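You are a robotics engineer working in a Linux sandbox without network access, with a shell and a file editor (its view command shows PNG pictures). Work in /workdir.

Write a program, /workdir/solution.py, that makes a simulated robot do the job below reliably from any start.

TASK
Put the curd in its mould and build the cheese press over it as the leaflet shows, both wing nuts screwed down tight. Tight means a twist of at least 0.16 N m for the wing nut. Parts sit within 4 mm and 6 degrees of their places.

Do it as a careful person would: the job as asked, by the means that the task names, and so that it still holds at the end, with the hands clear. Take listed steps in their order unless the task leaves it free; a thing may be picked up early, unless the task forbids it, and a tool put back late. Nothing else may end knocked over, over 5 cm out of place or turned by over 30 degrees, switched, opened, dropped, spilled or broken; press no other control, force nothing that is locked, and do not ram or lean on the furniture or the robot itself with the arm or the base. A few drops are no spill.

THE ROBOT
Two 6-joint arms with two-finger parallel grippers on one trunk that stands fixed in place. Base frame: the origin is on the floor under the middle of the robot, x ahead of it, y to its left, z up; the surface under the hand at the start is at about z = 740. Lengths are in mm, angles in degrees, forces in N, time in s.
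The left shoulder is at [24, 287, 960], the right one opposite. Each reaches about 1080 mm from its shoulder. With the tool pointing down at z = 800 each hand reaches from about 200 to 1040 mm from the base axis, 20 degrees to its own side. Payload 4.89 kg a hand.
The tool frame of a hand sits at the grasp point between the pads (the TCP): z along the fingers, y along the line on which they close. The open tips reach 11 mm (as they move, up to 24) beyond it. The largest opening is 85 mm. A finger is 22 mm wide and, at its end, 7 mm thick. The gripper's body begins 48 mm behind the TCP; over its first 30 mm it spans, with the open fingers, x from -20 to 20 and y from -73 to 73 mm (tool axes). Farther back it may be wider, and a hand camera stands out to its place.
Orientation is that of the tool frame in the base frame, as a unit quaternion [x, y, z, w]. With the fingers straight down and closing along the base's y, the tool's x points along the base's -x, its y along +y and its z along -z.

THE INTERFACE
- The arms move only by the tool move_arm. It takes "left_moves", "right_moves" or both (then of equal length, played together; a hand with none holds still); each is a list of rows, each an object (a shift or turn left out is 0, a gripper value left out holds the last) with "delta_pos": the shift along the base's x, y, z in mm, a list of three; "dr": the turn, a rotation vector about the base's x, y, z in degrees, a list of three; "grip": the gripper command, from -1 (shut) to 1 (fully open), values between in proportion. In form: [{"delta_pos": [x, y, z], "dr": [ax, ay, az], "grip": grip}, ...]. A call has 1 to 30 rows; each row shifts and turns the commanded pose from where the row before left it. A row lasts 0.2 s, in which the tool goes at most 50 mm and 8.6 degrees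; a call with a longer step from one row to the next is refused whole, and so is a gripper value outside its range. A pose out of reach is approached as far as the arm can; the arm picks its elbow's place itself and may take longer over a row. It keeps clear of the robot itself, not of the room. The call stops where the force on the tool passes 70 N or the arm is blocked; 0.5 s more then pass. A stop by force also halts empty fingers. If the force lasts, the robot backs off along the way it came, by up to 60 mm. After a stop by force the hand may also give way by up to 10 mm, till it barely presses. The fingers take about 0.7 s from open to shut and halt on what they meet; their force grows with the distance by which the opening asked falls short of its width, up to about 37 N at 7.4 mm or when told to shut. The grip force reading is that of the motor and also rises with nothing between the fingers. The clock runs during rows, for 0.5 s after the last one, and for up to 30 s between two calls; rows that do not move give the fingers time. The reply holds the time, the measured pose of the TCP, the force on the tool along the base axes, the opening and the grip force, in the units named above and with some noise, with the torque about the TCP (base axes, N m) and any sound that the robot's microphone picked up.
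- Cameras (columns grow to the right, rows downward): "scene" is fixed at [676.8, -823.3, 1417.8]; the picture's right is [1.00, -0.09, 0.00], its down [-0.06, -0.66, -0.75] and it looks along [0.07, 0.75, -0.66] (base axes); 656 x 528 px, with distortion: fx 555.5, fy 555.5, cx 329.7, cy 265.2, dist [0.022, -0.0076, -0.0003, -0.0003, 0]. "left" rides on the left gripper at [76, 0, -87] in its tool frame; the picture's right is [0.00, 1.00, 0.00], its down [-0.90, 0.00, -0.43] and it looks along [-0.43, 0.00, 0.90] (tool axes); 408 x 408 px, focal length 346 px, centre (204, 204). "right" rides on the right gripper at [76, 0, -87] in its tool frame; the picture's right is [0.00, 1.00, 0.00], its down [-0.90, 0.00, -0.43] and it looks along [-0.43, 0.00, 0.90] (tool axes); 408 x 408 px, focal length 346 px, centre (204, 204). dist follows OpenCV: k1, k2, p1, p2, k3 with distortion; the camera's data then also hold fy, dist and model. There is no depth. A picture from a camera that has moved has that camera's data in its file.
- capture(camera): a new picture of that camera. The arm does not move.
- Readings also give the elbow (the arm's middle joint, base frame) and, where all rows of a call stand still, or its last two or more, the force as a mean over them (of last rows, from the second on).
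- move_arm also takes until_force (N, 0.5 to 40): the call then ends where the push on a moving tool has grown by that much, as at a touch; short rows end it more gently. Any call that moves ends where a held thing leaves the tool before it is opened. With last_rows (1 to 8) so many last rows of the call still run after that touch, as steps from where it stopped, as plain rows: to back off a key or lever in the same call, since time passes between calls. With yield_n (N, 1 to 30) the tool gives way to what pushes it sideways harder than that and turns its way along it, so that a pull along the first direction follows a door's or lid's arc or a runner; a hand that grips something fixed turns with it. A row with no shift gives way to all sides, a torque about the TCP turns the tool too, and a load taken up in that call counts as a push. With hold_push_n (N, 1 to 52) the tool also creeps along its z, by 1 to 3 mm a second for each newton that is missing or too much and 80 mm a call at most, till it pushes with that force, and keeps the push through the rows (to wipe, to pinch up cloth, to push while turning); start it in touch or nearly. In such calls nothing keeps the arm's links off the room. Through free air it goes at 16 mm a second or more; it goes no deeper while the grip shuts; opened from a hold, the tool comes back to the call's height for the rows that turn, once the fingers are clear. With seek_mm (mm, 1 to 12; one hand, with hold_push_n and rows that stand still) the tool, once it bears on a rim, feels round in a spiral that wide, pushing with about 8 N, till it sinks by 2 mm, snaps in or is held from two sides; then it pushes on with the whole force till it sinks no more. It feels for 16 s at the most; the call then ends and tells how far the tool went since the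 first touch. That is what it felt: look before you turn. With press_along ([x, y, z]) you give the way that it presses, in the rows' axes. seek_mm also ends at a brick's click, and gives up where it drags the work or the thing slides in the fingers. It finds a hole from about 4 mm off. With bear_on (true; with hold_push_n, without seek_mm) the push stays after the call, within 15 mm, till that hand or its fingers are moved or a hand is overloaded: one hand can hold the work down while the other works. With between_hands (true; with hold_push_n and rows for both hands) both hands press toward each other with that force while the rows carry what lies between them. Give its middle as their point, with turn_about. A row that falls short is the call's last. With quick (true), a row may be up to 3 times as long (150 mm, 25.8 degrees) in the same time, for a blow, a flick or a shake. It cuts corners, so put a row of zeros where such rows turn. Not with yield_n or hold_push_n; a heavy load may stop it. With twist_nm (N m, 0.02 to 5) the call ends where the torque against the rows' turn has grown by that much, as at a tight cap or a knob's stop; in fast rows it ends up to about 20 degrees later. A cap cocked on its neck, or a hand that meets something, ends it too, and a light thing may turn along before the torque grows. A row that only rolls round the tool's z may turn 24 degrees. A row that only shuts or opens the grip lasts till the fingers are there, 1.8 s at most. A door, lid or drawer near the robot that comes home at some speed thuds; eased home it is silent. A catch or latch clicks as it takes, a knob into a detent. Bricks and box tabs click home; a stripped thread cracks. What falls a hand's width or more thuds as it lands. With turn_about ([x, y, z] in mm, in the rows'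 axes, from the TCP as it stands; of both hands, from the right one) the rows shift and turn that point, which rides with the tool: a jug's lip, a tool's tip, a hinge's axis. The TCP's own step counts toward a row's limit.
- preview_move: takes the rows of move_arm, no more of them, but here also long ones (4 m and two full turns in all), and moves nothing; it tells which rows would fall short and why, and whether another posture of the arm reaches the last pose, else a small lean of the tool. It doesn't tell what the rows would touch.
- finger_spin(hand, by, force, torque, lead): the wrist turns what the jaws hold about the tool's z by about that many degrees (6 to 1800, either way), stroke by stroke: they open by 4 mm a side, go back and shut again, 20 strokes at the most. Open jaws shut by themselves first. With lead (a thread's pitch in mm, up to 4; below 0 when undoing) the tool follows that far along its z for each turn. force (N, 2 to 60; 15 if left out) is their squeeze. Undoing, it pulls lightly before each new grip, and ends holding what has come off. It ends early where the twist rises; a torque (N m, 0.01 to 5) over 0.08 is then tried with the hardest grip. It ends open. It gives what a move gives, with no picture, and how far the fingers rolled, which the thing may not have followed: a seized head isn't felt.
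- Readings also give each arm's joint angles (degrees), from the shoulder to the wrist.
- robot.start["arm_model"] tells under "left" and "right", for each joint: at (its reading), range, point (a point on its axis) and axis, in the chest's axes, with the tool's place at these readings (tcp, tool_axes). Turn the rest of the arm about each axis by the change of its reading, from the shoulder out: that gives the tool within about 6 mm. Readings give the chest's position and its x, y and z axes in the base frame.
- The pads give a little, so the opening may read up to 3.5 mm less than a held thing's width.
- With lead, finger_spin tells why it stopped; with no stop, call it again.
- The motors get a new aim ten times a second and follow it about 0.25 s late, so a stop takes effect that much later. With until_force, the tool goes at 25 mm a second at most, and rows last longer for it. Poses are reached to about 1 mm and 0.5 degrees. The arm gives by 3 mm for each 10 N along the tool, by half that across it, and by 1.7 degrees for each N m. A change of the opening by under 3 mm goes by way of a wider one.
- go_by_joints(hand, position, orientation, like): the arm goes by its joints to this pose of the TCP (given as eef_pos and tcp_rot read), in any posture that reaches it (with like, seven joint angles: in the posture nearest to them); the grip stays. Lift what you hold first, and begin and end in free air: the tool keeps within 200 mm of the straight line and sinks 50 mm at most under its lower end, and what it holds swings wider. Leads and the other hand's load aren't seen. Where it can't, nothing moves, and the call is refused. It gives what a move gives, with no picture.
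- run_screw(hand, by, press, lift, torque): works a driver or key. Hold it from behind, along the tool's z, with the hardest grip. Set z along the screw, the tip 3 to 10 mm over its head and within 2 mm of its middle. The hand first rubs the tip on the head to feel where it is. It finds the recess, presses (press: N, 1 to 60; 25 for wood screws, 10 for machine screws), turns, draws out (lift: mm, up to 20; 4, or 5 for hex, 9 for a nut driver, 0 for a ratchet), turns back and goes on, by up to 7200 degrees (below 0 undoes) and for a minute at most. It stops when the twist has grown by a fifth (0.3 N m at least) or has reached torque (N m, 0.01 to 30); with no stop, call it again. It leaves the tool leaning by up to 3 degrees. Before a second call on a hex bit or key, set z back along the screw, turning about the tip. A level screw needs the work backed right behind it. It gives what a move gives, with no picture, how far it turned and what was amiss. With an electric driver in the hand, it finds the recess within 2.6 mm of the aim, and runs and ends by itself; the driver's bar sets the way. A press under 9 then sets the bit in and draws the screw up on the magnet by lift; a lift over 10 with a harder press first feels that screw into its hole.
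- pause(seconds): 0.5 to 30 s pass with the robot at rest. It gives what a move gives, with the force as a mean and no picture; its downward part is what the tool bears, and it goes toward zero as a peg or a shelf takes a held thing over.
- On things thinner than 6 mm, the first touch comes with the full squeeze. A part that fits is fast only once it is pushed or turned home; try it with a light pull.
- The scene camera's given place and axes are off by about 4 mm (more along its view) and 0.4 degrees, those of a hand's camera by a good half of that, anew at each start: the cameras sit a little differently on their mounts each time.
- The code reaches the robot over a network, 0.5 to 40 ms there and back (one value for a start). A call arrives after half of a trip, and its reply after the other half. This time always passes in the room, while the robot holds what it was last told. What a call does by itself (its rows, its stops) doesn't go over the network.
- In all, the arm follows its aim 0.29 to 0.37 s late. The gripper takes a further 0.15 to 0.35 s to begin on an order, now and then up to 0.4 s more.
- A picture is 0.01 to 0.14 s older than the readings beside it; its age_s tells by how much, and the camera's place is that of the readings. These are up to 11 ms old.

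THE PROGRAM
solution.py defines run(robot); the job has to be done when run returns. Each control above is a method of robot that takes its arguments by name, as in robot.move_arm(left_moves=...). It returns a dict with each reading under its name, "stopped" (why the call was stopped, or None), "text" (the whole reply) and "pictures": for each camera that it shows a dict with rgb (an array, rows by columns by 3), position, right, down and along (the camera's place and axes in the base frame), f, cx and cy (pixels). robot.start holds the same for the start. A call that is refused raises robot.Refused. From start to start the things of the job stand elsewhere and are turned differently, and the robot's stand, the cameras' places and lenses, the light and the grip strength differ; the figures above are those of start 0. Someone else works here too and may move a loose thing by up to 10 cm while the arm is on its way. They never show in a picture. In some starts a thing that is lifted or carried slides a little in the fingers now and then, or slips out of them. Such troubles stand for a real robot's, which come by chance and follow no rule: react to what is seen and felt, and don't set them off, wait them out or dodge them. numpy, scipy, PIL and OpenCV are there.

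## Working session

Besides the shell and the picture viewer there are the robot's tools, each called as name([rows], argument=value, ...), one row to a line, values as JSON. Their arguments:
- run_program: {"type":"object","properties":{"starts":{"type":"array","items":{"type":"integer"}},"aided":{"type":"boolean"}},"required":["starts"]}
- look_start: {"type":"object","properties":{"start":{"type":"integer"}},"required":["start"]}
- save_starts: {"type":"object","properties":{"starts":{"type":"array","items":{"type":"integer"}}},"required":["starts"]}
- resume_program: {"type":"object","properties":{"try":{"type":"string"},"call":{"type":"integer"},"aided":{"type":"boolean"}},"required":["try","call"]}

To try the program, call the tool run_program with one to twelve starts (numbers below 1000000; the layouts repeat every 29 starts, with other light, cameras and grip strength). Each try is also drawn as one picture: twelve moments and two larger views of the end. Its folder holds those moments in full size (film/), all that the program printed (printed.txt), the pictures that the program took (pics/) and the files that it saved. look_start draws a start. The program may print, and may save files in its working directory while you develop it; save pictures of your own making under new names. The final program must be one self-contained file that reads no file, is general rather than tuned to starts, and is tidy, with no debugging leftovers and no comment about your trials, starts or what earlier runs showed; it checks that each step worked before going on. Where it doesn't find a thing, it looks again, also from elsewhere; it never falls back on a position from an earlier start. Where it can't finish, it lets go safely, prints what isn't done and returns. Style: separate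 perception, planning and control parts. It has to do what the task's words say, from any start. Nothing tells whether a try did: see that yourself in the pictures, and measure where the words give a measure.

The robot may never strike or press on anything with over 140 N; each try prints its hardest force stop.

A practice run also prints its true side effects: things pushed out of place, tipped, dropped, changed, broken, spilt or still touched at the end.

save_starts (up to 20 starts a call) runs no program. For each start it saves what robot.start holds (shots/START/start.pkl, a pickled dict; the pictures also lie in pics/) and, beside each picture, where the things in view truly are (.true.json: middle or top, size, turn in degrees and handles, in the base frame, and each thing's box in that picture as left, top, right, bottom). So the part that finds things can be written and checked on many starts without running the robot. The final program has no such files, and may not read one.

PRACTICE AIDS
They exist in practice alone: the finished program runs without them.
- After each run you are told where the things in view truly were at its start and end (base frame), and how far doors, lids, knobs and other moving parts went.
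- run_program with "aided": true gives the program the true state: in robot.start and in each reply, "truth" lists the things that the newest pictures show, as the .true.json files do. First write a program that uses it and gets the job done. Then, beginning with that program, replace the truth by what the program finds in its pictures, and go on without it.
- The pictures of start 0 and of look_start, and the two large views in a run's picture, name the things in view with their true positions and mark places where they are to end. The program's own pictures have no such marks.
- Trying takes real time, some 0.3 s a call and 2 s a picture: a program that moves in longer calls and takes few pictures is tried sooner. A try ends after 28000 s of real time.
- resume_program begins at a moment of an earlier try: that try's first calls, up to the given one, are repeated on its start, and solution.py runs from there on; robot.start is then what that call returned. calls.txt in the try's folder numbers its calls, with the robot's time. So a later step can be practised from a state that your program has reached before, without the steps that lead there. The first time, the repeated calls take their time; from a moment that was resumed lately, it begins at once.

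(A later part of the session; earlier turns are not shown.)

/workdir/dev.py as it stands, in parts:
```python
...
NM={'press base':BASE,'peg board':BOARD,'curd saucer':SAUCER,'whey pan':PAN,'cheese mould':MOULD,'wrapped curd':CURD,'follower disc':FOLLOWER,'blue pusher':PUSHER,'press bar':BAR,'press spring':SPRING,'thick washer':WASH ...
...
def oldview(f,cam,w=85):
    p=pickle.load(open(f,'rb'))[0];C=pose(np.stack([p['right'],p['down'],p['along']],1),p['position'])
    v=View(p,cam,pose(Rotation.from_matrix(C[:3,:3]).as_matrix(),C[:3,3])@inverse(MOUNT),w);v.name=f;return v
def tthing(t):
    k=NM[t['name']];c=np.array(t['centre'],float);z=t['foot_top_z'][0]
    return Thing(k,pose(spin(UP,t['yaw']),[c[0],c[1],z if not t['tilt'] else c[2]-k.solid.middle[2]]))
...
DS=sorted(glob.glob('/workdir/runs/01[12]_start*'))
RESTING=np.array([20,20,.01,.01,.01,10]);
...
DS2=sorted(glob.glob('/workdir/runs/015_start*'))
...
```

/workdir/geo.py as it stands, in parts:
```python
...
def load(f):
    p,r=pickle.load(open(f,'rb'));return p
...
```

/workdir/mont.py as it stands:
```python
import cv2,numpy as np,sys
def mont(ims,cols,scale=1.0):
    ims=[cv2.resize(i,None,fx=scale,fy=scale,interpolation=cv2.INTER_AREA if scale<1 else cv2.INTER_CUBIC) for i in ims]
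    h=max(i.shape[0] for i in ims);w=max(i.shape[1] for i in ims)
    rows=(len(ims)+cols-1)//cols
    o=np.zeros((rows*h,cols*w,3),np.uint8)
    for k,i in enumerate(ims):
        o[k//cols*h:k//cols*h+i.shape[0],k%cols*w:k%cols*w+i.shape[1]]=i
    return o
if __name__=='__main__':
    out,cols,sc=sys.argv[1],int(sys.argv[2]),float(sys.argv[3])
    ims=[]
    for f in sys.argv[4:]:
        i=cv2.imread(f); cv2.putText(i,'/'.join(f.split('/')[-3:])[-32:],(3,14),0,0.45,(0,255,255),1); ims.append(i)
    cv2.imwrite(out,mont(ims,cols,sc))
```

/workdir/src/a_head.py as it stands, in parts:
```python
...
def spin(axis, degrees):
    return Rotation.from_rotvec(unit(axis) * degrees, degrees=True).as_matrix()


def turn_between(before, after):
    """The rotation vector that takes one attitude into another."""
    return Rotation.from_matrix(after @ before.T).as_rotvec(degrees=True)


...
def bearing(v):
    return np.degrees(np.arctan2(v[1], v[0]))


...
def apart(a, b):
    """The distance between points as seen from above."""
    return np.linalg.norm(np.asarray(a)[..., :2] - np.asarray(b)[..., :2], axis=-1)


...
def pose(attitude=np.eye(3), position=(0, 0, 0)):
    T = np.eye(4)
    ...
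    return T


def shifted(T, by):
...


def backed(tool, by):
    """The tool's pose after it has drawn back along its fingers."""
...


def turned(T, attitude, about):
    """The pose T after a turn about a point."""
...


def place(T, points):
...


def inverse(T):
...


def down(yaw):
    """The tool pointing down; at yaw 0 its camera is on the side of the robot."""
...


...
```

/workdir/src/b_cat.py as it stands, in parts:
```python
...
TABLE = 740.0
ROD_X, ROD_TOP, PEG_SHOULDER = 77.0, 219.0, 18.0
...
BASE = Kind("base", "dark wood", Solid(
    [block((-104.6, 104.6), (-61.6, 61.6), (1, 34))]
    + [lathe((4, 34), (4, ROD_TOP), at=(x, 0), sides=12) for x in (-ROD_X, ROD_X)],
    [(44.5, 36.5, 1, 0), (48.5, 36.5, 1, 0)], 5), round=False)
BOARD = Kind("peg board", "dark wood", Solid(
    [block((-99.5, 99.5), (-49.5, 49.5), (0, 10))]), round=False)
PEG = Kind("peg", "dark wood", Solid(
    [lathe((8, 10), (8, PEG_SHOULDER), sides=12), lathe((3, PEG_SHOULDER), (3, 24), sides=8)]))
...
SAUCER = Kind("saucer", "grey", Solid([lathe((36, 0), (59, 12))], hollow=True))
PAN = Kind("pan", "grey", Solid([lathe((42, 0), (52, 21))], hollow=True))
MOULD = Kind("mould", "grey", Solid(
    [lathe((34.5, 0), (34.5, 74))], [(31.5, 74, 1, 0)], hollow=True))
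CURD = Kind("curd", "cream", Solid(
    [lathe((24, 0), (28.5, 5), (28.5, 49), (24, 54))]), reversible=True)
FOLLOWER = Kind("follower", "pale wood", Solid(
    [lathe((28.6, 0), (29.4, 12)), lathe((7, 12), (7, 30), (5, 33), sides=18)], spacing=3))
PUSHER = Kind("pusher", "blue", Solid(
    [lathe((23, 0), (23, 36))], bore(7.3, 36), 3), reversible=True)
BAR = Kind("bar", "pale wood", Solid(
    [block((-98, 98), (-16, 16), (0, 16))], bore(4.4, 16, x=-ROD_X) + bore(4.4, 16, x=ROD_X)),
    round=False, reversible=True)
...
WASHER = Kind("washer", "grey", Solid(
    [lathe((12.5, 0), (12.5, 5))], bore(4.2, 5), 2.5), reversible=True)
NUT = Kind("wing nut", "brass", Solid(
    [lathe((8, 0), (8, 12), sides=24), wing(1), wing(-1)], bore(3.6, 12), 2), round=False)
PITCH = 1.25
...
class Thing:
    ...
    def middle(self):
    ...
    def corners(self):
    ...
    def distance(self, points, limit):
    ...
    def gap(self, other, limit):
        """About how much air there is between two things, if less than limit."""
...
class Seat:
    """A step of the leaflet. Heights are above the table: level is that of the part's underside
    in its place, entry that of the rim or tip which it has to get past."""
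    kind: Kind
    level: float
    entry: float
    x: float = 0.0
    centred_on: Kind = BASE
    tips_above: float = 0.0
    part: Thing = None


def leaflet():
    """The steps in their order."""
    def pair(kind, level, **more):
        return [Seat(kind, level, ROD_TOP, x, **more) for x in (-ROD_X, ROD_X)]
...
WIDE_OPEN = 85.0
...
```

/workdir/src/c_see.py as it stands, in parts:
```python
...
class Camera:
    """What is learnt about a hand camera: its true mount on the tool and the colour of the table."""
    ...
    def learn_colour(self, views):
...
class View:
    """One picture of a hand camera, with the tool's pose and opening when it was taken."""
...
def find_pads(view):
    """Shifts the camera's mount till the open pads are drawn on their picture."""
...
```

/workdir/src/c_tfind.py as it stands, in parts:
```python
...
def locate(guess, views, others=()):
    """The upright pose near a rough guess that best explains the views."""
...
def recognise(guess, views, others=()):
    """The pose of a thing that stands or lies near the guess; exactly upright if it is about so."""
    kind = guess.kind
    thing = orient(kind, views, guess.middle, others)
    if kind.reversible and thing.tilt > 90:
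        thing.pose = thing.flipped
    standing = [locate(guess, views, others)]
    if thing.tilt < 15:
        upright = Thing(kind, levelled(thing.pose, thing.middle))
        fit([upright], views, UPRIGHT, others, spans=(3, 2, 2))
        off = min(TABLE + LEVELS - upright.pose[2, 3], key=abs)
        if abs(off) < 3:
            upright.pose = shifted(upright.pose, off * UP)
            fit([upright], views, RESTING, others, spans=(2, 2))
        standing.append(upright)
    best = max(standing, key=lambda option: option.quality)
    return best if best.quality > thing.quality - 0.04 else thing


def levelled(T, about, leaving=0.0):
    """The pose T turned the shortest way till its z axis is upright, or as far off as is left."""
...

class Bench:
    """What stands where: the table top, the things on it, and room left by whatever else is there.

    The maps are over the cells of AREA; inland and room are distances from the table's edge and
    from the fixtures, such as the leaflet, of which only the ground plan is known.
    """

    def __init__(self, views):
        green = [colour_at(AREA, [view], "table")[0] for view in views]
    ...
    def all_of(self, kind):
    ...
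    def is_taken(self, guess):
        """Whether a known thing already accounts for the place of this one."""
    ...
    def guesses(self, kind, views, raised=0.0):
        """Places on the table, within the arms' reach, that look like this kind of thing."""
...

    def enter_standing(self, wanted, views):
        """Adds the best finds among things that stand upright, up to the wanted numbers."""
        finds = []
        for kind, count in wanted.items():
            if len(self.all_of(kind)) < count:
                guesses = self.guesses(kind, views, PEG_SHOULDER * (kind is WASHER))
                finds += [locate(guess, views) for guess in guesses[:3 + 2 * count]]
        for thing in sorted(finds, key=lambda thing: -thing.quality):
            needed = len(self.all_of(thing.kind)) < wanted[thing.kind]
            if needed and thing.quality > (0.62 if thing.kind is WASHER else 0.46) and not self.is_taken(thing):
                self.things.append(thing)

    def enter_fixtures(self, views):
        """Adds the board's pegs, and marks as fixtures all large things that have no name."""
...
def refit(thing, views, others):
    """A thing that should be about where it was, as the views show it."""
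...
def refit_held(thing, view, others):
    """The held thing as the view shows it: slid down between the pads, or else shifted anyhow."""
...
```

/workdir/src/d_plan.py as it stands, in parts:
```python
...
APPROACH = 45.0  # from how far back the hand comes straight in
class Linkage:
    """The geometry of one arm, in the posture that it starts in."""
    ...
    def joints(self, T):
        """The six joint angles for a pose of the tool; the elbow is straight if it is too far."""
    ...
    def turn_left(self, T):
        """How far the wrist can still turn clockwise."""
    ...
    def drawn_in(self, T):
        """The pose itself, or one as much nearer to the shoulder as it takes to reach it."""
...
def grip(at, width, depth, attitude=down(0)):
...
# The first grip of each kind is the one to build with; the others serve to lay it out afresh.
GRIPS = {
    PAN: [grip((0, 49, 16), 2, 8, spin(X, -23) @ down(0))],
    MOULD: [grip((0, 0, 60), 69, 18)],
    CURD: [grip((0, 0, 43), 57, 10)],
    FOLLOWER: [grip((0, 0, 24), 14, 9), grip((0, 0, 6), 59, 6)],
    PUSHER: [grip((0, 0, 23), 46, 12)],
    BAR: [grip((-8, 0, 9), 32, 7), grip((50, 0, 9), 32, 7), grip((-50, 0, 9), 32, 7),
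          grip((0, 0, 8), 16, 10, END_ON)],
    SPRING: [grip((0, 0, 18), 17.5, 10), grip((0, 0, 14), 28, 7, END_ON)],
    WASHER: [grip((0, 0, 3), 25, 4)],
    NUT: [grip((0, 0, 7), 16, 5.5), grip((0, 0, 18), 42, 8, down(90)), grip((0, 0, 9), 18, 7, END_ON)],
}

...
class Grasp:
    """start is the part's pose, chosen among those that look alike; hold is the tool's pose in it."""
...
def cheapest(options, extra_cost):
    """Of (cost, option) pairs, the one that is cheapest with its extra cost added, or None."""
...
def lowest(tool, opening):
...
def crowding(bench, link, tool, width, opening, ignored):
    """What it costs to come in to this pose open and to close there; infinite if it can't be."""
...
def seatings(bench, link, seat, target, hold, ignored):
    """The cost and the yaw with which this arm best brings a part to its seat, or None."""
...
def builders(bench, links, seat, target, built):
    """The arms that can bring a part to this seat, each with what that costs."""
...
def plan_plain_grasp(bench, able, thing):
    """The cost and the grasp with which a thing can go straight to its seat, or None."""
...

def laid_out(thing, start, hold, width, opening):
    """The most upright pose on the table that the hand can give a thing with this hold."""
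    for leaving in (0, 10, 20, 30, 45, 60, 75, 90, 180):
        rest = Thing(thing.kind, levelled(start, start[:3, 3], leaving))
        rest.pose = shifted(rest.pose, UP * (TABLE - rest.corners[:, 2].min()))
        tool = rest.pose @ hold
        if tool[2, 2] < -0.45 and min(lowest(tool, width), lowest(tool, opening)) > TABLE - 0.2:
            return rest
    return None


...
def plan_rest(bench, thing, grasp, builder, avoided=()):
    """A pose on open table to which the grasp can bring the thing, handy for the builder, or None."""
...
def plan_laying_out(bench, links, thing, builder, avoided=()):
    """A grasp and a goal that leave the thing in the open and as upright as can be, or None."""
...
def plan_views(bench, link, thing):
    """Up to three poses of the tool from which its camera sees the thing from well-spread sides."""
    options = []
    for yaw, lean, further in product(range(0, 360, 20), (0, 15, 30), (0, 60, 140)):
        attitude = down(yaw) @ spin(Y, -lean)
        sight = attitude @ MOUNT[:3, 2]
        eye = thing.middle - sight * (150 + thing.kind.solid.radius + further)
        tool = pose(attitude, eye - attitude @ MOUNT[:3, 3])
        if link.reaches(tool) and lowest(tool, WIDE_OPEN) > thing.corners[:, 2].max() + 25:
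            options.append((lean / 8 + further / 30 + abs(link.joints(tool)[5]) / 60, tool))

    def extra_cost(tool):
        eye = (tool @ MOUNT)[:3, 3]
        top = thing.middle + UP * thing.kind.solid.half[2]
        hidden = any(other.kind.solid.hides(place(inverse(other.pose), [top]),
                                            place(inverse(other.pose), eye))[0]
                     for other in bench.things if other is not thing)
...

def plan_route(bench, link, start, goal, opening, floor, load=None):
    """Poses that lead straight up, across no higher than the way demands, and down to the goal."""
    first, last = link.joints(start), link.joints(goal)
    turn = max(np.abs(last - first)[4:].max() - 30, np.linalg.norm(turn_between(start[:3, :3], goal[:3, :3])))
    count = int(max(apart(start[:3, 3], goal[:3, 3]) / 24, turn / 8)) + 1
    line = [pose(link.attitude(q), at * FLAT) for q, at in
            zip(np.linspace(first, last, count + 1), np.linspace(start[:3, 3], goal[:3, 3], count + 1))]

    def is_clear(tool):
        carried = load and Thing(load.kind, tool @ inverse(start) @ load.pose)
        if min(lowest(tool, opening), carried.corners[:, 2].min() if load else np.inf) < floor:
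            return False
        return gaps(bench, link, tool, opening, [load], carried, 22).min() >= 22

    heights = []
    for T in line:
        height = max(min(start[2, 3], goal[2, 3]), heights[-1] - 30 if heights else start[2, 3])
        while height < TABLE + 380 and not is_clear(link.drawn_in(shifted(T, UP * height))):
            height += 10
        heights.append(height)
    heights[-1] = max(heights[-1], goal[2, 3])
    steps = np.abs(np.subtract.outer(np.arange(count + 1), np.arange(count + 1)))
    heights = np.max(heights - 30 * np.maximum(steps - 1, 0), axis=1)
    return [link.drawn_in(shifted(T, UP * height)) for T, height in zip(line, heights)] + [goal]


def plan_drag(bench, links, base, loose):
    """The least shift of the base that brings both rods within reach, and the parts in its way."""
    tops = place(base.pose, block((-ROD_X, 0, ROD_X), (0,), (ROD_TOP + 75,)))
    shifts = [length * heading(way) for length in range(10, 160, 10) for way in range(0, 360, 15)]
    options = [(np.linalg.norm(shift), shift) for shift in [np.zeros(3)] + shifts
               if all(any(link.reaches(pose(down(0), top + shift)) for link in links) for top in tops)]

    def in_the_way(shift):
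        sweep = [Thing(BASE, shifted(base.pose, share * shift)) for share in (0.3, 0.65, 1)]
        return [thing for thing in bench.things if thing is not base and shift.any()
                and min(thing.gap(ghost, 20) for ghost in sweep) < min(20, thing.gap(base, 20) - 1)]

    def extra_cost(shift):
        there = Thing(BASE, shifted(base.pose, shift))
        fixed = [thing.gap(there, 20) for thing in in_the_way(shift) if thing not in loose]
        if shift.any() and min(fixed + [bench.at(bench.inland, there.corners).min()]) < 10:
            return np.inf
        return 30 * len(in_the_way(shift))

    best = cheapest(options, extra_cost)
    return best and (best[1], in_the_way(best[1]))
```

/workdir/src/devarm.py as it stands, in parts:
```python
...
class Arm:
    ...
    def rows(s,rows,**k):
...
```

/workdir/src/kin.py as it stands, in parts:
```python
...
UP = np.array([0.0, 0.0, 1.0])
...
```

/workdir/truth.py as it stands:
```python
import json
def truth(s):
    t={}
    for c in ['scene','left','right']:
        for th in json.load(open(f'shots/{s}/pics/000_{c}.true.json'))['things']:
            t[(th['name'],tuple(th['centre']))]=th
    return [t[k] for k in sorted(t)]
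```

```bash
cd /workdir && cat > src/e_arm.py <<'E'


# ------------------------------------------------------------------------------------------------
# Control
# ------------------------------------------------------------------------------------------------

LIGHT, FIRM = 3.0, 6.0  # the forces at which a feeling move ends


class Mishap(Exception):
    """A step has gone wrong; it can be tried again after a fresh look."""


class Stuck(Exception):
    """The job cannot go on."""


def rows_between(start, goal, step):
    shift, turn = goal[:3, 3] - start[:3, 3], turn_between(start[:3, :3], goal[:3, :3])
    count = int(max(np.linalg.norm(shift) / step, np.linalg.norm(turn) / 8.3)) + 1
    return [{"delta_pos": list(shift / count), "dr": list(turn / count)}] * count


def grip_row(opening):
    return {"grip": 2 * opening / WIDE_OPEN - 1}


class Arm:
    """One arm with its gripper and its camera; load is the thing that it carries, by the grasp."""

    def __init__(self, robot, side):
        start = robot.start
        self.robot, self.side, self.camera = robot, side, Camera()
        self.link = Linkage(np.add(start["chest position"], start["arm_model"][side]["point"][0]))
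        self.load = self.grasp = None
        self.read(start)

    def read(self, reply):
        attitude = Rotation.from_quat(reply[f"{self.side}_tcp_rot"]).as_matrix()
        self.tool = pose(attitude, reply[f"{self.side}_eef_pos"])
        self.opening = reply[f"{self.side}_opening"]
        self.twist = -np.dot(reply[f"{self.side}_moment"], attitude[:, 2])
        if self.load:
            self.load.pose = self.tool @ inverse(self.grasp.hold)

    def pause(self, seconds=0.5):
        self.read(self.robot.pause(seconds=seconds))

    def look(self):
        self.pause()
        picture = self.robot.capture(camera=self.side)["pictures"][self.side]
        return View(picture, self.camera, self.tool, self.opening)

    def is_pinching(self, width):
        return max(1.5, width - 5) < self.opening < width + 3

    def play(self, rows, **options):
        """Plays rows of moves, and tells whether the robot stopped them early."""
        for first in range(0, len(rows), 30):
            reply = self.robot.move_arm(**{f"{self.side}_moves": rows[first:first + 30]}, **options)
            self.read(reply)
            if reply["stopped"] and self.load:
                self.pause(1)
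            if self.load and self.opening < max(1.5, self.grasp.width - 12):
                raise Mishap(f"The {self.load.kind.name} has slipped from the fingers")
            if reply["stopped"]:
                return True
        return False

    def follow(self, route, opening=None):
        """Goes through free air: up to the route's first pose, across, and down to its last."""
        legs = [rows_between(a, b, 40) for a, b in zip([self.tool] + route, route)]
        corner = {} if opening is None else grip_row(opening)
        stopped = self.play(legs[0] + [corner] + sum(legs[1:-1], []) + [{}] + legs[-1] * (len(legs) > 1))
        if stopped or np.linalg.norm(self.tool[:3, 3] - route[-1][:3, 3]) > 15:
            raise Mishap(f"The {self.side} arm was held up on its way")

    def feel(self, goal, force):
        """Goes slowly to the goal, and tells whether it has touched something before that."""
        return self.play(rows_between(self.tool, goal, 4), until_force=force)

    def settle(self, goal, within):
        """Corrects the last small error, which matters most across the vertical."""
        for _ in range(7):
            shift = goal[:3, 3] - self.tool[:3, 3]
            turn = turn_between(self.tool[:3, :3], goal[:3, :3])
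            if max(np.linalg.norm(shift * [1, 1, 0.5]), np.linalg.norm(turn * [0.6, 0.6, 1.3])) < within:
                return
            if self.play(rows_between(np.eye(4), pose(spin(turn, 0.7 * np.linalg.norm(turn)), 0.7 * shift), 4)):
                raise Mishap(f"The {self.side} arm has met something")

    def open_to(self, opening):
        self.load = None
        self.play([grip_row(opening)])

    def back_off(self):
        """Draws the open fingers back the way that they came in."""
        self.play(rows_between(self.tool, self.link.drawn_in(backed(self.tool, APPROACH)), 12))

    def seek(self):
        """Feels round for the hole under what it holds, and lets it sink in."""
        self.play([{}] * 3, hold_push_n=2, seek_mm=3)

    def roll(self, degrees, step, sink=0.0, **options):
        """Turns the wrist clockwise, and tells whether the robot stopped it early."""
        count, axis = int(abs(degrees) / step) + 1, self.tool[:3, 2]
        row = {"dr": list(axis * degrees / count), "delta_pos": list(axis * sink / count)}
        return self.play([row] * count, **options)
E
cat > src/f_job.py <<'E'


SURVEY = [(545, 150), (790, 150), (790, 430), (545, 430)]  # for the left arm; mirrored for the right
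SURVEY_HEIGHT = 1070.0
TIGHT = 0.24  # N m, half as much again as the task asks
TRIES = 9


class Job:
    """Finds the parts and builds the press, mending what goes wrong on the way."""

    def __init__(self, robot):
        self.arms = {arm.link: arm for arm in (Arm(robot, "left"), Arm(robot, "right"))}
        self.seats = leaflet()
        self.bench = None
        self.missing = []
        self.tight = []
        self.setbacks = 0

    def do(self):
        self.survey()
        self.persist(self.bring_base_within_reach)
        for seat in self.seats:
            self.persist(self.fill, seat)
            print(f"The {seat.kind.name} is in its place.")
        self.persist(self.tighten)

    def persist(self, step, *arguments):
        """Repeats a step till it tells that it is done, setting things right after each mishap."""
        self.setbacks = 0
        for _ in range(TRIES):
            try:
                self.recover()
                if step(*arguments):
                    return
            except Mishap as mishap:
                print(f"{mishap}.")
                self.setbacks += 1
        raise Stuck("a step has failed too often")

    def recover(self):
        """Empties the hands and finds whatever is no longer where it was."""
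        self.empty_hands()
        while self.missing:
            thing = self.missing[0]
            if thing in self.bench.things:
                self.bench.things.remove(thing)
            self.update(thing, self.search(thing.kind, thing.middle))
            self.bench.things.append(self.missing.pop(0))

    def empty_hands(self):
        for arm in self.arms.values():
            if arm.load:
                arm.pause()
                self.missing += [arm.load] * (arm.load not in self.missing)
                if arm.opening < 1.5 or arm.feel(shifted(arm.tool, 25 * UP), 2 * FIRM):
                    self.let_go(arm, arm.grasp.opening)
                    continue
                arm.grasp.start = arm.load.pose
                goal = plan_rest(self.bench, arm.load, arm.grasp, arm.link)
                if goal is None:
                    raise Stuck(f"there is no room to put the {arm.load.kind.name} down")
                self.set_down(arm, goal)

    def lose(self, thing, why):
        """Notes that a thing has to be looked for, and gives the mishap to raise."""
        self.missing.append(thing)
        return Mishap(f"The {thing.kind.name} {why}")

    @property
    def base(self):
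        return self.bench.all_of(BASE)[0]

    @property
    def built(self):
        return [seat.part for seat in self.seats if seat.part]

    @property
    def loose(self):
        return [thing for thing in self.bench.things
                if thing.kind in GRIPS and thing.kind is not BASE and thing not in self.built]

    @property
    def sure(self):
        """The grade from which a sighting is believed; less is asked after each setback."""
        return max(0.35, 0.5 - 0.03 * self.setbacks)

    # Getting about

    def travel(self, arm, goal, opening=None):
        for other in self.arms.values():
            if other is not arm:
                self.park(other)
        self.go(arm, goal, opening)

    def go(self, arm, goal, opening):
        floor = TABLE + (45 if arm.load else 100) + 10 * self.setbacks
        if self.bench and self.bench.all_of(BASE):
            route = plan_route(self.bench, arm.link, arm.tool, goal,
                               max(arm.opening, opening or 0), floor, arm.load)
        else:
            route = plan_high_route(arm.link, arm.tool, goal)
        arm.follow(route, opening)

    def park(self, arm):
        spot_aside = pose(down(0), (450, 480 * arm.link.side, SURVEY_HEIGHT))
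        if np.abs(arm.tool - spot_aside).max() > 20:
            self.go(arm, spot_aside, None)

    # Finding things

    def views_from(self, arm, tools):
        views = []
        for tool in tools:
            self.travel(arm, arm.link.drawn_in(tool), WIDE_OPEN)
            views.append(arm.look())
        return views

    def sweep(self, number):
        """Pictures of the whole table; each further sweep takes them from other places and sides."""
        turn, shift = [(0, (20, 20)), (70, (-50, 70)), (-70, (40, -70))][number]
        views = []
        for link, arm in self.arms.items():
            views += self.views_from(arm, [
                pose(down(turn), (x + shift[0] * bool(number), link.side * y + shift[1], SURVEY_HEIGHT))
                for x, y in SURVEY])
        return views

    def survey(self):
        """Makes the map of the bench, and fits the cameras' mounts to the things on it."""
        wanted = {kind: 1 for kind in (BASE, BOARD, SAUCER, PAN, MOULD, CURD, FOLLOWER, PUSHER)}
        wanted.update({BAR: 2, WASHER: 2})
        views = self.sweep(0)
        for arm in self.arms.values():
            own = [view for view in views if view.camera is arm.camera]
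            arm.camera.learn_colour(own)
            find_pads(own[0])
        bench = self.bench = Bench(views)
        bench.enter_standing(wanted, views)
        for number in (1, 2):
            if any(len(bench.all_of(kind)) < wanted[kind] for kind in wanted if kind is not WASHER):
                views += self.sweep(number)
                bench.enter_standing(wanted, views)
        if not bench.all_of(BASE):
            raise Stuck("the base is nowhere to be seen")
        bench.enter_fixtures(views)
        near = []
        for link, arm in self.arms.items():
            near += self.views_from(arm, plan_calibration(link, self.base))
        fit([thing for thing in bench.things if thing.kind is not PEG], views + near, RESTING,
            bench.things, spans=(5, 4, 3, 3, 2, 2), cameras=[arm.camera for arm in self.arms.values()])
        for kind in dict.fromkeys(seat.kind for seat in self.seats):
            while len(bench.all_of(kind)) < sum(seat.kind is kind for seat in self.seats):
                bench.things.append(self.search(kind, views=views))

    def inspect(self, guess):
        """The thing near a guess, as pictures from several sides show it."""
        plans = {link: plan_views(self.bench, link, guess) for link in self.arms}
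        link = min(plans, key=lambda link: apart(link.shoulder, guess.middle) - 300 * len(plans[link]))
        views = self.views_from(self.arms[link], plans[link])
        return recognise(guess, views, self.bench.things) if views else Thing(guess.kind, guess.pose)

    def lookouts(self, near, views):
        """Sets of pictures to search in: those at hand, from around a point, and of the whole table."""
        if views:
            yield views
        if near is not None:
            link = min(self.arms, key=lambda link: apart(link.shoulder, near))
            yield self.views_from(self.arms[link], plan_lookouts(link, near))
        for number in range(3):
            yield self.sweep(number)

    def search(self, kind, near=None, views=None):
        """A thing of this kind that the map doesn't hold yet."""
        finds = []
        for pictures in self.lookouts(near, views):
            for guess in self.bench.fresh_guesses(kind, pictures)[:3]:
                thing = self.inspect(guess)
                if not self.bench.is_taken(thing):
                    finds.append(thing)
                    if thing.quality > self.sure + 0.08:
                        return thing
        best = max(finds, key=lambda thing: thing.quality, default=None)
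        if best is None or best.quality < self.sure - 0.05:
            raise Stuck(f"a {kind.name} is nowhere to be seen")
        return best

    def update(self, thing, seen):
        """Takes over a thing's new pose; what is built on the base goes along with it."""
        if thing.kind is BASE:
            ends = [seen.pose, seen.pose @ pose(spin(UP, 180))]
            seen.pose = max(ends, key=lambda end: end[:3, 0] @ thing.pose[:3, 0])
            for part in self.built:
                part.pose = seen.pose @ inverse(thing.pose) @ part.pose
        thing.pose, thing.quality = seen.pose, seen.quality

    def confirm(self, thing, view):
        """Whether the view shows the thing about where it should be; if so, its pose is corrected."""
        seen = refit(thing, [view], self.bench.things)
        if seen.quality > self.sure - 0.12 * (thing.kind is BASE):
            self.update(thing, seen)
        return thing.pose is seen.pose

    # Handling things

    def reach_round(self, arm, tool):
        """Brings the open fingers in from where they stand ready, and tells whether they got there."""
        arm.settle(backed(tool, APPROACH), 0.9)
        arm.feel(tool, 5)
        return np.linalg.norm(arm.tool[:3, 3] - tool[:3, 3]) < 4

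    def pinch(self, thing, grasp):
        """Closes a hand on the thing, looking twice on the way in that it is still there."""
        arm, alike = self.arms[grasp.link], inverse(thing.pose) @ grasp.start

        def tool():
            return thing.pose @ alike @ grasp.hold

        self.travel(arm, backed(tool(), APPROACH), grasp.opening)
        if not self.confirm(thing, arm.look()):
            raise self.lose(thing, "is no longer where it was")
        if not (self.reach_round(arm, tool()) and self.confirm(thing, arm.look())):
            arm.back_off()
            raise self.lose(thing, "is not between the fingers")
        arm.settle(tool(), 0.7)
        miss = place(inverse(arm.tool), tool()[:3, 3])
        arm.open_to(0)
        if not arm.is_pinching(grasp.width):
            self.let_go(arm, grasp.opening)
            raise self.lose(thing, "did not sit right in the fingers")
        grasp.hold = grasp.hold @ pose(position=-miss * [1, 0, 1] * (thing.kind is not PAN))
        return arm

    def pick_up(self, thing, grasp):
        arm = self.pinch(thing, grasp)
        arm.load, arm.grasp = thing, grasp
        if arm.feel(shifted(arm.tool, 15 * UP), 2 * FIRM):
            raise Mishap(f"The {thing.kind.name} does not come away")
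        return arm

    def let_go(self, arm, opening):
        arm.open_to(opening)
        arm.back_off()

    def check_hold(self, arm, view):
        """Whether the view shows how the load sits in the fingers; if so, the grasp is corrected."""
        seen = refit_held(arm.load, view, self.bench.things)
        if seen.quality > self.sure - 0.1:
            arm.load.pose, arm.grasp.hold = seen.pose, inverse(seen.pose) @ arm.tool
        return arm.load.pose is seen.pose

    def sink(self, arm, level, force):
        """Lowers the load straight down to a level, and tells whether it has touched before that."""
        return arm.feel(shifted(arm.tool, UP * (TABLE + level - arm.load.pose[2, 3])), force)

    def set_down(self, arm, goal):
        """Puts the load on the table, where it then has to be looked at afresh."""
        thing, grasp = arm.load, arm.grasp
        self.travel(arm, shifted(goal @ grasp.hold, 30 * UP))
        self.check_hold(arm, arm.look())
        arm.settle(shifted(goal @ grasp.hold, 25 * UP), 1.5)
        arm.feel(shifted(arm.tool, -30 * UP), LIGHT)
        self.missing += [thing] * (thing not in self.missing)
        self.let_go(arm, grasp.opening)
        seen = self.inspect_again(thing)
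        if seen.quality > self.sure + 0.08:
            self.update(thing, seen)
            self.missing.remove(thing)

    def inspect_again(self, thing):
        self.bench.things.remove(thing)
        try:
            return self.inspect(Thing(thing.kind, levelled(thing.pose, thing.middle)))
        finally:
            self.bench.things.append(thing)

    def lay_out(self, thing, builder, avoided=()):
        """Moves a part to open table, or else one that is in the way of that; tells whether it could."""
        near = [other for other in self.loose if other is not thing and other.gap(thing, 40) < 40]
        for mover in burdens(thing, self.loose) or [thing] + near:
            plan = plan_laying_out(self.bench, self.arms, mover, builder, avoided)
            if plan:
                self.set_down(self.pick_up(mover, plan[0]), plan[1])
                return True
        return False

    # Building

    def bring_base_within_reach(self):
        """Draws the base nearer by one of its rods, if a hand can't get over the other."""
        base = self.base
        plan = plan_drag(self.bench, self.arms, base, self.loose)
        if plan is None:
            raise Stuck("the base is out of reach")
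        shift, in_the_way = plan
        if not shift.any():
            return True
        if in_the_way:
            nearest = min(self.arms, key=lambda link: apart(link.shoulder, base.middle))
            if not self.lay_out(in_the_way[0], nearest, sweep_of(base, shift)):
                raise self.lose(in_the_way[0], "is in the way of the base")
            return False
        plan = plan_plain_grasp(self.bench, dict.fromkeys(self.arms, 0), base)
        if plan is None:
            raise Stuck("the base is out of reach")
        arm = self.pinch(base, plan[1])
        arm.feel(shifted(arm.tool, shift), 25)
        self.let_go(arm, plan[1].opening)
        base.pose = shifted(base.pose, shift)
        self.missing.append(base)
        return False

    def target(self, seat):
        """The pose of the part in its seat."""
        centre = next(thing for thing in [self.base] + self.built if thing.kind is seat.centred_on)
        x, y, _ = place(centre.pose, (seat.x, 0, 0))
        return pose(self.base.pose[:3, :3], (x, y, TABLE + seat.level))

    def fill(self, seat):
        """Brings a part to its seat, or first to where it can be taken; tells whether it is seated."""
        able = builders(self.bench, self.arms, seat, self.target(seat), self.built)
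        if not able:
            raise Stuck(f"no hand can reach the place of the {seat.kind.name}")
        parts = [part for part in self.loose if part.kind is seat.kind]
        plans = {part: plan_plain_grasp(self.bench, able, part) for part in parts
                 if not burdens(part, self.loose)}
        ready = [part for part in plans if plans[part]]
        if not ready:
            if not any(self.lay_out(part, min(able, key=able.get)) for part in parts):
                raise self.lose(parts[0], "lies where no hand can take it")
            return False
        part = min(ready, key=lambda part: plans[part][0])
        arm = self.pick_up(part, plans[part][1])
        if not any(self.put_on(arm, seat) for _ in range(4)):
            raise Mishap(f"The {seat.kind.name} would not go into its place")
        if seat.kind is NUT:
            seat.part = part
            self.screw(arm, seat, seat.level + 1.5)
            return True
        self.let_go(arm, arm.grasp.width + 10)
        self.check_seated(arm, part, seat)
        seat.part = part
        return True

    def put_on(self, arm, seat):
        """One go at bringing the load from above into its seat; tells whether it is there."""
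        part, grasp = arm.load, arm.grasp
        seating = seatings(self.bench, arm.link, seat, self.target(seat), grasp.hold, self.built + [part])
        if seating is None:
            raise Mishap(f"The {seat.kind.name} sits badly in the fingers")

        def tool_at(level):
            goal = self.target(seat) @ pose(spin(UP, seating[1]))
            return shifted(goal @ grasp.hold, UP * (level - seat.level))

        self.travel(arm, tool_at(seat.entry + 24))
        view = arm.look()
        if not self.check_hold(arm, view):
            raise Mishap(f"The {seat.kind.name} has shifted in the fingers")
        if not self.confirm(self.base, view):
            raise self.lose(self.base, "is no longer where it was")
        if seat.centred_on is MOULD:
            self.confirm(self.built[1], view)
        if not arm.feel(tool_at(seat.entry + 3), LIGHT):
            arm.settle(tool_at(seat.entry + 3), 0.35 if seat.on_rod else 0.6)
            if self.start_nut(arm, seat) if seat.kind is NUT else self.lower(arm, seat):
                return True
        if self.sink(arm, seat.entry + 15, 2 * FIRM):
            raise Mishap(f"The {seat.kind.name} is jammed")
        return False

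    def lower(self, arm, seat):
        """Lets the load down past its entry, and tells whether it has got as far as it should."""
        if self.sink(arm, seat.entry - 5, LIGHT) and seat.on_rod:
            arm.seek()
        level = max(seat.level, seat.tips_above - lowest(arm.grasp.hold, arm.grasp.width))
        rests = level == seat.level and not seat.x
        self.sink(arm, level - 3 * rests + 0.5, FIRM if seat.on_rod else LIGHT)
        if arm.load.pose[2, 3] - TABLE > level + 2.5:
            self.check_hold(arm, arm.look())
        return arm.load.pose[2, 3] - TABLE < level + 2.5

    def check_seated(self, arm, part, seat):
        """Makes sure by eye that the part sits in its place."""
        def is_seated():
            off = part.pose[:3, 3] - self.target(seat)[:3, 3]
            return apart(off, (0, 0)) < 3 and abs(off[2]) < 3 + 4 * bool(seat.x) and part.tilt < 5

        view = arm.look()
        self.confirm(self.base, view)
        part.pose = pose(levelled(part.pose, part.middle)[:3, :3], self.target(seat)[:3, 3])
        if self.confirm(part, view) and is_seated():
            return
        seen = self.inspect_again(part)
        if seen.quality < self.sure - 0.1:
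            raise self.lose(part, "is not to be seen in its place")
        self.update(part, seen)
        if not is_seated():
            raise Mishap(f"The {part.kind.name} is off its place")

    def start_nut(self, arm, seat):
        """Turns the nut on the rod's tip, and tells by a light pull whether the thread has caught."""
        self.sink(arm, seat.entry - 5, LIGHT)
        for _ in range(3):
            arm.roll(90, 16, hold_push_n=4)
        on_rod = arm.tool
        if not arm.feel(shifted(on_rod, 4 * UP), LIGHT):
            return False
        arm.play(rows_between(arm.tool, on_rod, 4))
        arm.load = None
        return True

    def screw(self, arm, seat, level):
        """Turns the nut between the fingers by half turns, down to a level or till it is tight,
        and lets go of it. Gives the angle that it has turned."""
        nut, hold, total = seat.part, TURNING_HOLD, 0.0
        while nut.pose[2, 3] - TABLE > level and seat not in self.tight:
            if arm.link.turn_left(arm.tool) < 150:
                arm.open_to(TURNING_OPENING)
                arm.roll(-180, 23, sink=arm.tool[2, 3] - (nut.pose @ hold)[2, 3])
                arm.open_to(0)
            if not arm.is_pinching(GRIPS[NUT][0].width):
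                self.let_go(arm, TURNING_OPENING)
                raise Mishap("The wing nut did not sit right in the fingers")
            before = arm.link.turn_left(arm.tool)
            stroke, free = min(180, before), nut.pose[2, 3] - TABLE > seat.level + 2
            stopped = arm.roll(stroke, 23 if free else 10, PITCH * stroke / 360, twist_nm=TIGHT)
            stroke = before - arm.link.turn_left(arm.tool)
            nut.pose = nut.pose @ pose(spin(UP, -stroke), (0, 0, -PITCH * stroke / 360))
            total += stroke
            if stopped and self.bear_on(arm):
                self.tight.append(seat)
        self.let_go(arm, TURNING_OPENING)
        return total

    def bear_on(self, arm):
        """Leans on the nut a little further, and tells whether it holds against the twist."""
        for _ in range(6):
            arm.pause()
            if arm.twist > 0.85 * TIGHT:
                print(f"A wing nut holds against {arm.twist:.2f} N m.")
                return True
            arm.roll(min(2, arm.link.turn_left(arm.tool)), 2)
        return False

    def tighten(self):
        """Turns the two nuts in turn, so that the bars stay level, till neither gives any more."""
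        nuts = [seat for seat in self.seats if seat.kind is NUT]
        for seat in nuts * 8:
            if seat not in self.tight:
                grasp = plan_turning_grasp(self.bench, self.arms, seat.part, self.built)
                if grasp is None:
                    raise Stuck("no hand can reach a wing nut")
                arm, alike = self.arms[grasp.link], inverse(seat.part.pose) @ grasp.start
                self.travel(arm, backed(grasp.start @ grasp.hold, APPROACH), grasp.opening)
                if not self.confirm(self.base, arm.look()):
                    raise self.lose(self.base, "is no longer where it was")
                if not self.reach_round(arm, seat.part.pose @ alike @ grasp.hold):
                    arm.back_off()
                    raise Mishap("The fingers have met the wing nut")
                arm.open_to(0)
                if self.screw(arm, seat, seat.part.pose[2, 3] - TABLE - 2 * PITCH + 0.1) > 90:
                    self.tight = [other for other in self.tight if other is seat]
        return len(self.tight) == len(nuts)

    def finish(self):
        """Takes the hands clear, and tells what is left undone."""
        for step in [self.empty_hands] + [lambda arm=arm: self.park(arm) for arm in self.arms.values()]:
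            try:
                step()
            except (Mishap, Stuck) as trouble:
                print(f"While clearing the hands: {trouble}.")
        undone = [f"fitting a {seat.kind.name}" for seat in self.seats if not seat.part]
        undone += ["tightening a wing nut"] * (2 - len(self.tight))
        print("Not done: " + ", ".join(undone) + "." if undone else "The press is built and tight.")


def run(robot):
    job = Job(robot)
    try:
        job.do()
    except (Mishap, Stuck, robot.Refused) as reason:
        print(f"The job has to stop: {reason}.")
    job.finish()
E
python3 - <<'E'
import re
p='/workdir/src/d_plan.py';s=open(p).read()
s=s.replace("""GRIPS = {
    PAN: [grip((0, 49, 16), 2, 8,""","""GRIPS = {
    BASE: [grip((ROD_X, 0, 200), 8, 14)],
    PAN: [grip((0, 49, 16), 4, 8,""")
s=s.replace("""END_ON)],
}

""","""END_ON)],
}
TURNING_HOLD, TURNING_OPENING = pose(down(0), (0, 0, 27)), 54.0

""")
s=s.replace("lowest(tool, WIDE_OPEN) > thing.corners[:, 2].max() + 25","lowest(tool, WIDE_OPEN) > thing.corners[:, 2].max() + 38")
s=s.replace("""def laid_out(""",'''def plan_turning_grasp(bench, links, nut, ignored):
    """The grasp of a nut on its rod that leaves the wrist most room to turn it, or None."""
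    options = []
    for link, yaw in product(links, (0, 180)):
        grasp = Grasp(link, nut.pose @ pose(spin(UP, yaw)), TURNING_HOLD, 16, TURNING_OPENING)
        room = link.turn_left(grasp.start @ grasp.hold)
        options.append((apart(nut.middle, link.shoulder) / 100 + 20 * (room < 150), grasp))
    best = cheapest(options, lambda grasp: crowding(
        bench, grasp.link, grasp.start @ grasp.hold, grasp.width, grasp.opening, ignored))
    return best and best[1]


def burdens(thing, loose):
    """The smaller parts that lie on a thing or lean against it."""
    return [other for other in loose
            if other.kind.solid.radius < 0.7 * thing.kind.solid.radius and other.gap(thing, 3) < 3]


def laid_out(''')
s=s.replace("""def plan_route(""",'''def plan_calibration(link, base):
    """Poses over the base that turn the camera to three sides of it."""
    sides = [down(yaw - 20 * link.side) for yaw in (-110, 0, 110)]
    return [pose(side, base.middle * FLAT + back * side[:, 0] + UP * (TABLE + height))
            for side, back, height in zip(sides, (50, 30, 20), (300, 265, 265))]


def plan_lookouts(link, point):
    """Poses from which the camera overlooks the table around a point, from three sides."""
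    sides = [down(bearing(point - link.shoulder) + yaw) for yaw in (-60, 0, 60)]
    return [pose(side, point * FLAT + 70 * side[:, 0] + UP * (TABLE + 290)) for side in sides]


def plan_high_route(link, start, goal):
    """A route above all that can stand on the table, for when the map isn't to be trusted."""
    height = max(start[2, 3], goal[2, 3], TABLE + 290)
    return [link.drawn_in(shifted(T, UP * height)) for T in ground_track(link, start, goal)] + [goal]


def ground_track(link, start, goal):
    """Poses at no height on the straight way from start to goal, turned as the wrist turns best."""
    first, last = link.joints(start), link.joints(goal)
    turn = np.linalg.norm(turn_between(start[:3, :3], goal[:3, :3]))
    count = int(max(apart(start[:3, 3], goal[:3, 3]) / 30, max(abs(last[5] - first[5]) - 30, turn) / 8)) + 2
    return [pose(link.attitude(q), at * FLAT) for q, at in
            zip(np.linspace(first, last, count), np.linspace(start[:3, 3], goal[:3, 3], count))]


def plan_route(''')
a=s.index("    first, last = link.joints(start), link.joints(goal)\n    turn = max(");b=s.index("    def is_clear(tool):")
s=s[:a]+"    line = ground_track(link, start, goal)\n\n"+s[b:]
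s=s.replace("np.subtract.outer(np.arange(count + 1), np.arange(count + 1))","np.subtract.outer(*[np.arange(len(line))] * 2)")
s=s.replace("""def plan_drag(""",'''def sweep_of(base, shift):
    return [Thing(BASE, shifted(base.pose, share * shift)) for share in (0.3, 0.65, 1)]


def plan_drag(''')
s=s.replace("sweep = [Thing(BASE, shifted(base.pose, share * shift)) for share in (0.3, 0.65, 1)]\n        return","sweep = sweep_of(base, shift)\n        return")
open(p,'w').write(s)
p='/workdir/src/b_cat.py';s=open(p).read()
s=s.replace("""    part: Thing = None
""","""    part: Thing = None

    @property
    def on_rod(self):
        return self.entry == ROD_TOP
""")
open(p,'w').write(s)
p='/workdir/src/c_tfind.py';s=open(p).read()
s=s.replace("""    kind = guess.kind
    thing = orient""","""    kind = guess.kind
    if kind is BASE:
        return locate(guess, views, others)
    thing = orient""")
s=s.replace("""    def enter_standing(""",'''    def fresh_guesses(self, kind, views):
        """Those guesses that no known thing of the same colour accounts for."""
        alike = [thing for thing in self.things if thing.kind.colour == kind.colour and kind is not BASE]
        return [guess for guess in self.guesses(kind, views)
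                if not any(footprint_holds(thing, guess.middle) for thing in alike)]

    def enter_standing(''')
s=s.replace("""class Bench:""",'''def footprint_holds(thing, point):
    """Whether a point is within a few mm of the thing as seen from above."""
    return thing.distance([[*point[:2], thing.pose[2, 3] + 3], [*point[:2], thing.middle[2]]], 8) < 8


class Bench:''')
open(p,'w').write(s)
E
cat src/[a-f]_*.py > /tmp/all.py && python3 -m pyflakes /tmp/all.py 2>&1 | head; python3 -c "exec(open('/workdir/dev.py').read()); print('ok')"
```

```text
python3.13: No module named pyflakes
ok
```

```bash
cd /workdir && export OMP_NUM_THREADS=1 OPENBLAS_NUM_THREADS=1 && cat > tmp/mkbench.py <<'E'
exec(open('dev.py').read())
import re,os
from truth import truth
W={BASE:1,BOARD:1,SAUCER:1,PAN:1,MOULD:1,CURD:1,FOLLOWER:1,PUSHER:1,BAR:2,WASHER:2}
part=int(sys.argv[1]);done={}
for d in DS+DS2: done.setdefault(int(re.search(r'start(\d+)',d).group(1))%29,d)
for lay in range(part,29,2):
    d=done.get(lay)
    if d:
        cl,cr,sv,cal,tr=(dataset2 if d in DS2 else dataset)(d)
        find_pads(sv[0]);find_pads(sv[4])
        b=Bench(sv);b.enter_standing(W,sv);b.enter_fixtures(sv)
        fit([t for t in b.things if t.kind is not PEG],sv+cal,RESTING,b.things,spans=(5,4,3,3,2,2),cameras=[cl,cr])
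        cls={tuple(json.load(open(f))['centre']):f[:-5] for f in glob.glob(d+'/cl?.json')}
    else:
        tr=[t for t in truth(lay) if t['name'] in NM];cls={}
        b=Bench.__new__(Bench);b.inland=np.minimum(AREA[...,0]-440,np.minimum(AREA[...,1]+650,700-AREA[...,1]));b.room=np.full(b.inland.shape,1000.);b.bare=b.inland>0
        b.things=[tthing(t) for t in tr if NM[t['name']] not in(SPRING,NUT)]
        for board in b.all_of(BOARD): b.things+=[Thing(PEG,pose(position=at)) for at in place(board.pose,PEG_PLACES)]
    for t in tr:
        k=NM[t['name']]
        if k in(SPRING,NUT):
            th=tthing(t)
            if t['tilt']:
                f=cls.get(tuple(t['centre']))
                if f: th=recognise(th,[oldview(x,cr) for x in sorted(glob.glob(f+'_?.pkl'))],b.things)
                else:
                    th.pose=turned(th.pose,spin(th.pose[:3,0],t['tilt']),th.middle);th.pose=shifted(th.pose,UP*(TABLE-th.corners[:,2].min()));print('guessed',lay,t)
            b.things.append(th)
    pickle.dump((b.bare,b.inland,b.room,[(t.kind.name,t.pose) for t in b.things]),open(f'tmp/bench{lay}.pkl','wb'))
    print(lay,d and d[-8:],len(b.things),[(t.kind.name[:3],round(t.tilt),round(t.pose[2,3]),round(t.quality,2)) for t in b.things if t.kind in(SPRING,NUT)],flush=True)
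E
(python3 tmp/mkbench.py 0 > tmp/o0.txt 2>&1 &  python3 tmp/mkbench.py 1 > tmp/o1.txt 2>&1; wait); cat tmp/o0.txt tmp/o1.txt | sed 's/np.float64//g' | sort -n | cut -c1-200
```

```text
0 _start58 22 [('spr', 0, 740, 0.0), ('spr', 0, 740, 0.0), ('win', 0, 740, 0.0), ('win', 118, 754, (0.74))]
guessed 22 {'name': 'wing nut', 'centre': [675.0, -346.0, 748.0], 'size': [42.0, 16.0, 22.0], 'yaw': 8.0, 'tilt': 90, 'foot_top_z': [734.0, 761.0], 'box': [129, 75, 160, 119]}
guessed 26 {'name': 'press spring', 'centre': [836.0, -132.0, 748.0], 'size': [18.0, 18.0, 28.0], 'yaw': 124.0, 'tilt': 90, 'foot_top_z': [737.0, 760.0], 'box': [278, 302, 295, 322]}
1 _start30 22 [('spr', 0, 740, 0.0), ('spr', 0, 740, 0.0), ('win', 0, 740, 0.0), ('win', 0, 750, 0.0)]
2 None 22 [('spr', 0, 740, 0.0), ('spr', 0, 740, 0.0), ('win', 0, 740, 0.0), ('win', 0, 740, 0.0)]
3 1_start3 22 [('spr', 0, 756, 0.0), ('spr', 0, 740, 0.0), ('win', 29, 746, (0.59)), ('win', 0, 740, 0.0)]
4 _start33 22 [('spr', 0, 740, 0.0), ('spr', 0, 740, 0.0), ('win', 0, 740, 0.0), ('win', 0, 756, 0.0)]
5 None 22 [('spr', 0, 740, 0.0), ('spr', 0, 740, 0.0), ('win', 0, 740, 0.0), ('win', 0, 740, 0.0)]
6 _start35 22 [('spr', 0, 740, 0.0), ('spr', 0, 740, 0.0), ('win', 0, 756, 0.0), ('win', 0, 740, 0.0)]
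7 None 22 [('spr', 0, 740, 0.0), ('spr', 0, 740, 0.0), ('win', 0, 750, 0.0), ('win', 0, 740, 0.0)]
8 _start37 22 [('spr', 0, 740, 0.0), ('spr', 0, 756, 0.0), ('win', 0, 740, 0.0), ('win', 4, 739, (0.75))]
9 _start38 22 [('spr', 0, 740, 0.0), ('spr', 89, 749, (0.75)), ('win', 0, 740, 0.0), ('win', 0, 740, 0.0)]
10 _start39 22 [('spr', 0, 740, 0.0), ('spr', 0, 740, 0.0), ('win', 0, 740, 0.0), ('win', 0, 740, 0.0)]
11 _start11 22 [('spr', 0, 740, 0.0), ('spr', 0, 740, 0.0), ('win', 45, 747, (0.75)), ('win', 0, 740, 0.0)]
12 None 21 [('spr', 0, 740, 0.0), ('spr', 0, 740, 0.0), ('win', 0, 740, 0.0), ('win', 0, 740, 0.0)]
13 _start42 22 [('spr', 0, 740, 0.0), ('spr', 0, 756, 0.0), ('win', 0, 740, 0.0), ('win', 0, 740, 0.0)]
14 _start43 22 [('spr', 0, 740, 0.0), ('spr', 0, 740, 0.0), ('win', 0, 740, 0.0), ('win', 0, 740, 0.0)]
15 None 22 [('spr', 0, 740, 0.0), ('spr', 0, 740, 0.0), ('win', 0, 756, 0.0), ('win', 0, 740, 0.0)]
16 _start16 22 [('spr', 0, 740, 0.0), ('spr', 0, 740, 0.0), ('win', 0, 740, 0.0), ('win', 87, 748, (0.71))]
17 _start17 22 [('spr', 0, 740, 0.0), ('spr', 0, 740, 0.0), ('win', 13, 742, (0.81)), ('win', 9, 742, (0.79))]
18 _start47 22 [('spr', 0, 740, 0.0), ('spr', 0, 740, 0.0), ('win', 118, 753, (0.71)), ('win', 0, 740, 0.0)]
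19 _start19 22 [('spr', 0, 740, 0.0), ('spr', 89, 749, (0.65)), ('win', 92, 749, (0.74)), ('win', 118, 754, (0.74))]
20 _start49 22 [('spr', 0, 740, 0.0), ('spr', 89, 749, (0.76)), ('win', 0, 740, 0.0), ('win', 0, 740, 0.0)]
21 _start21 22 [('spr', 0, 740, 0.0), ('spr', 0, 750, 0.0), ('win', 0, 740, 0.0), ('win', 51, 746, (0.8))]
22 None 22 [('spr', 0, 740, 0.0), ('spr', 0, 740, 0.0), ('win', 0, 740, 0.0), ('win', 90, 748, 0.0)]
23 None 22 [('spr', 0, 740, 0.0), ('spr', 0, 740, 0.0), ('win', 0, 740, 0.0), ('win', 0, 740, 0.0)]
24 _start24 22 [('spr', 0, 740, 0.0), ('spr', 0, 740, 0.0), ('win', 0, 740, 0.0), ('win', 0, 740, 0.0)]
25 None 22 [('spr', 0, 740, 0.0), ('spr', 0, 740, 0.0), ('win', 0, 740, 0.0), ('win', 0, 740, 0.0)]
26 None 22 [('spr', 0, 740, 0.0), ('spr', 90, 748, 0.0), ('win', 0, 740, 0.0), ('win', 0, 740, 0.0)]
27 _start56 22 [('spr', 0, 740, 0.0), ('spr', 0, 740, 0.0), ('win', 0, 740, 0.0), ('win', 0, 740, 0.0)]
28 None 22 [('spr', 0, 740, 0.0), ('spr', 0, 740, 0.0), ('win', 0, 740, 0.0), ('win', 0, 740, 0.0)]
```

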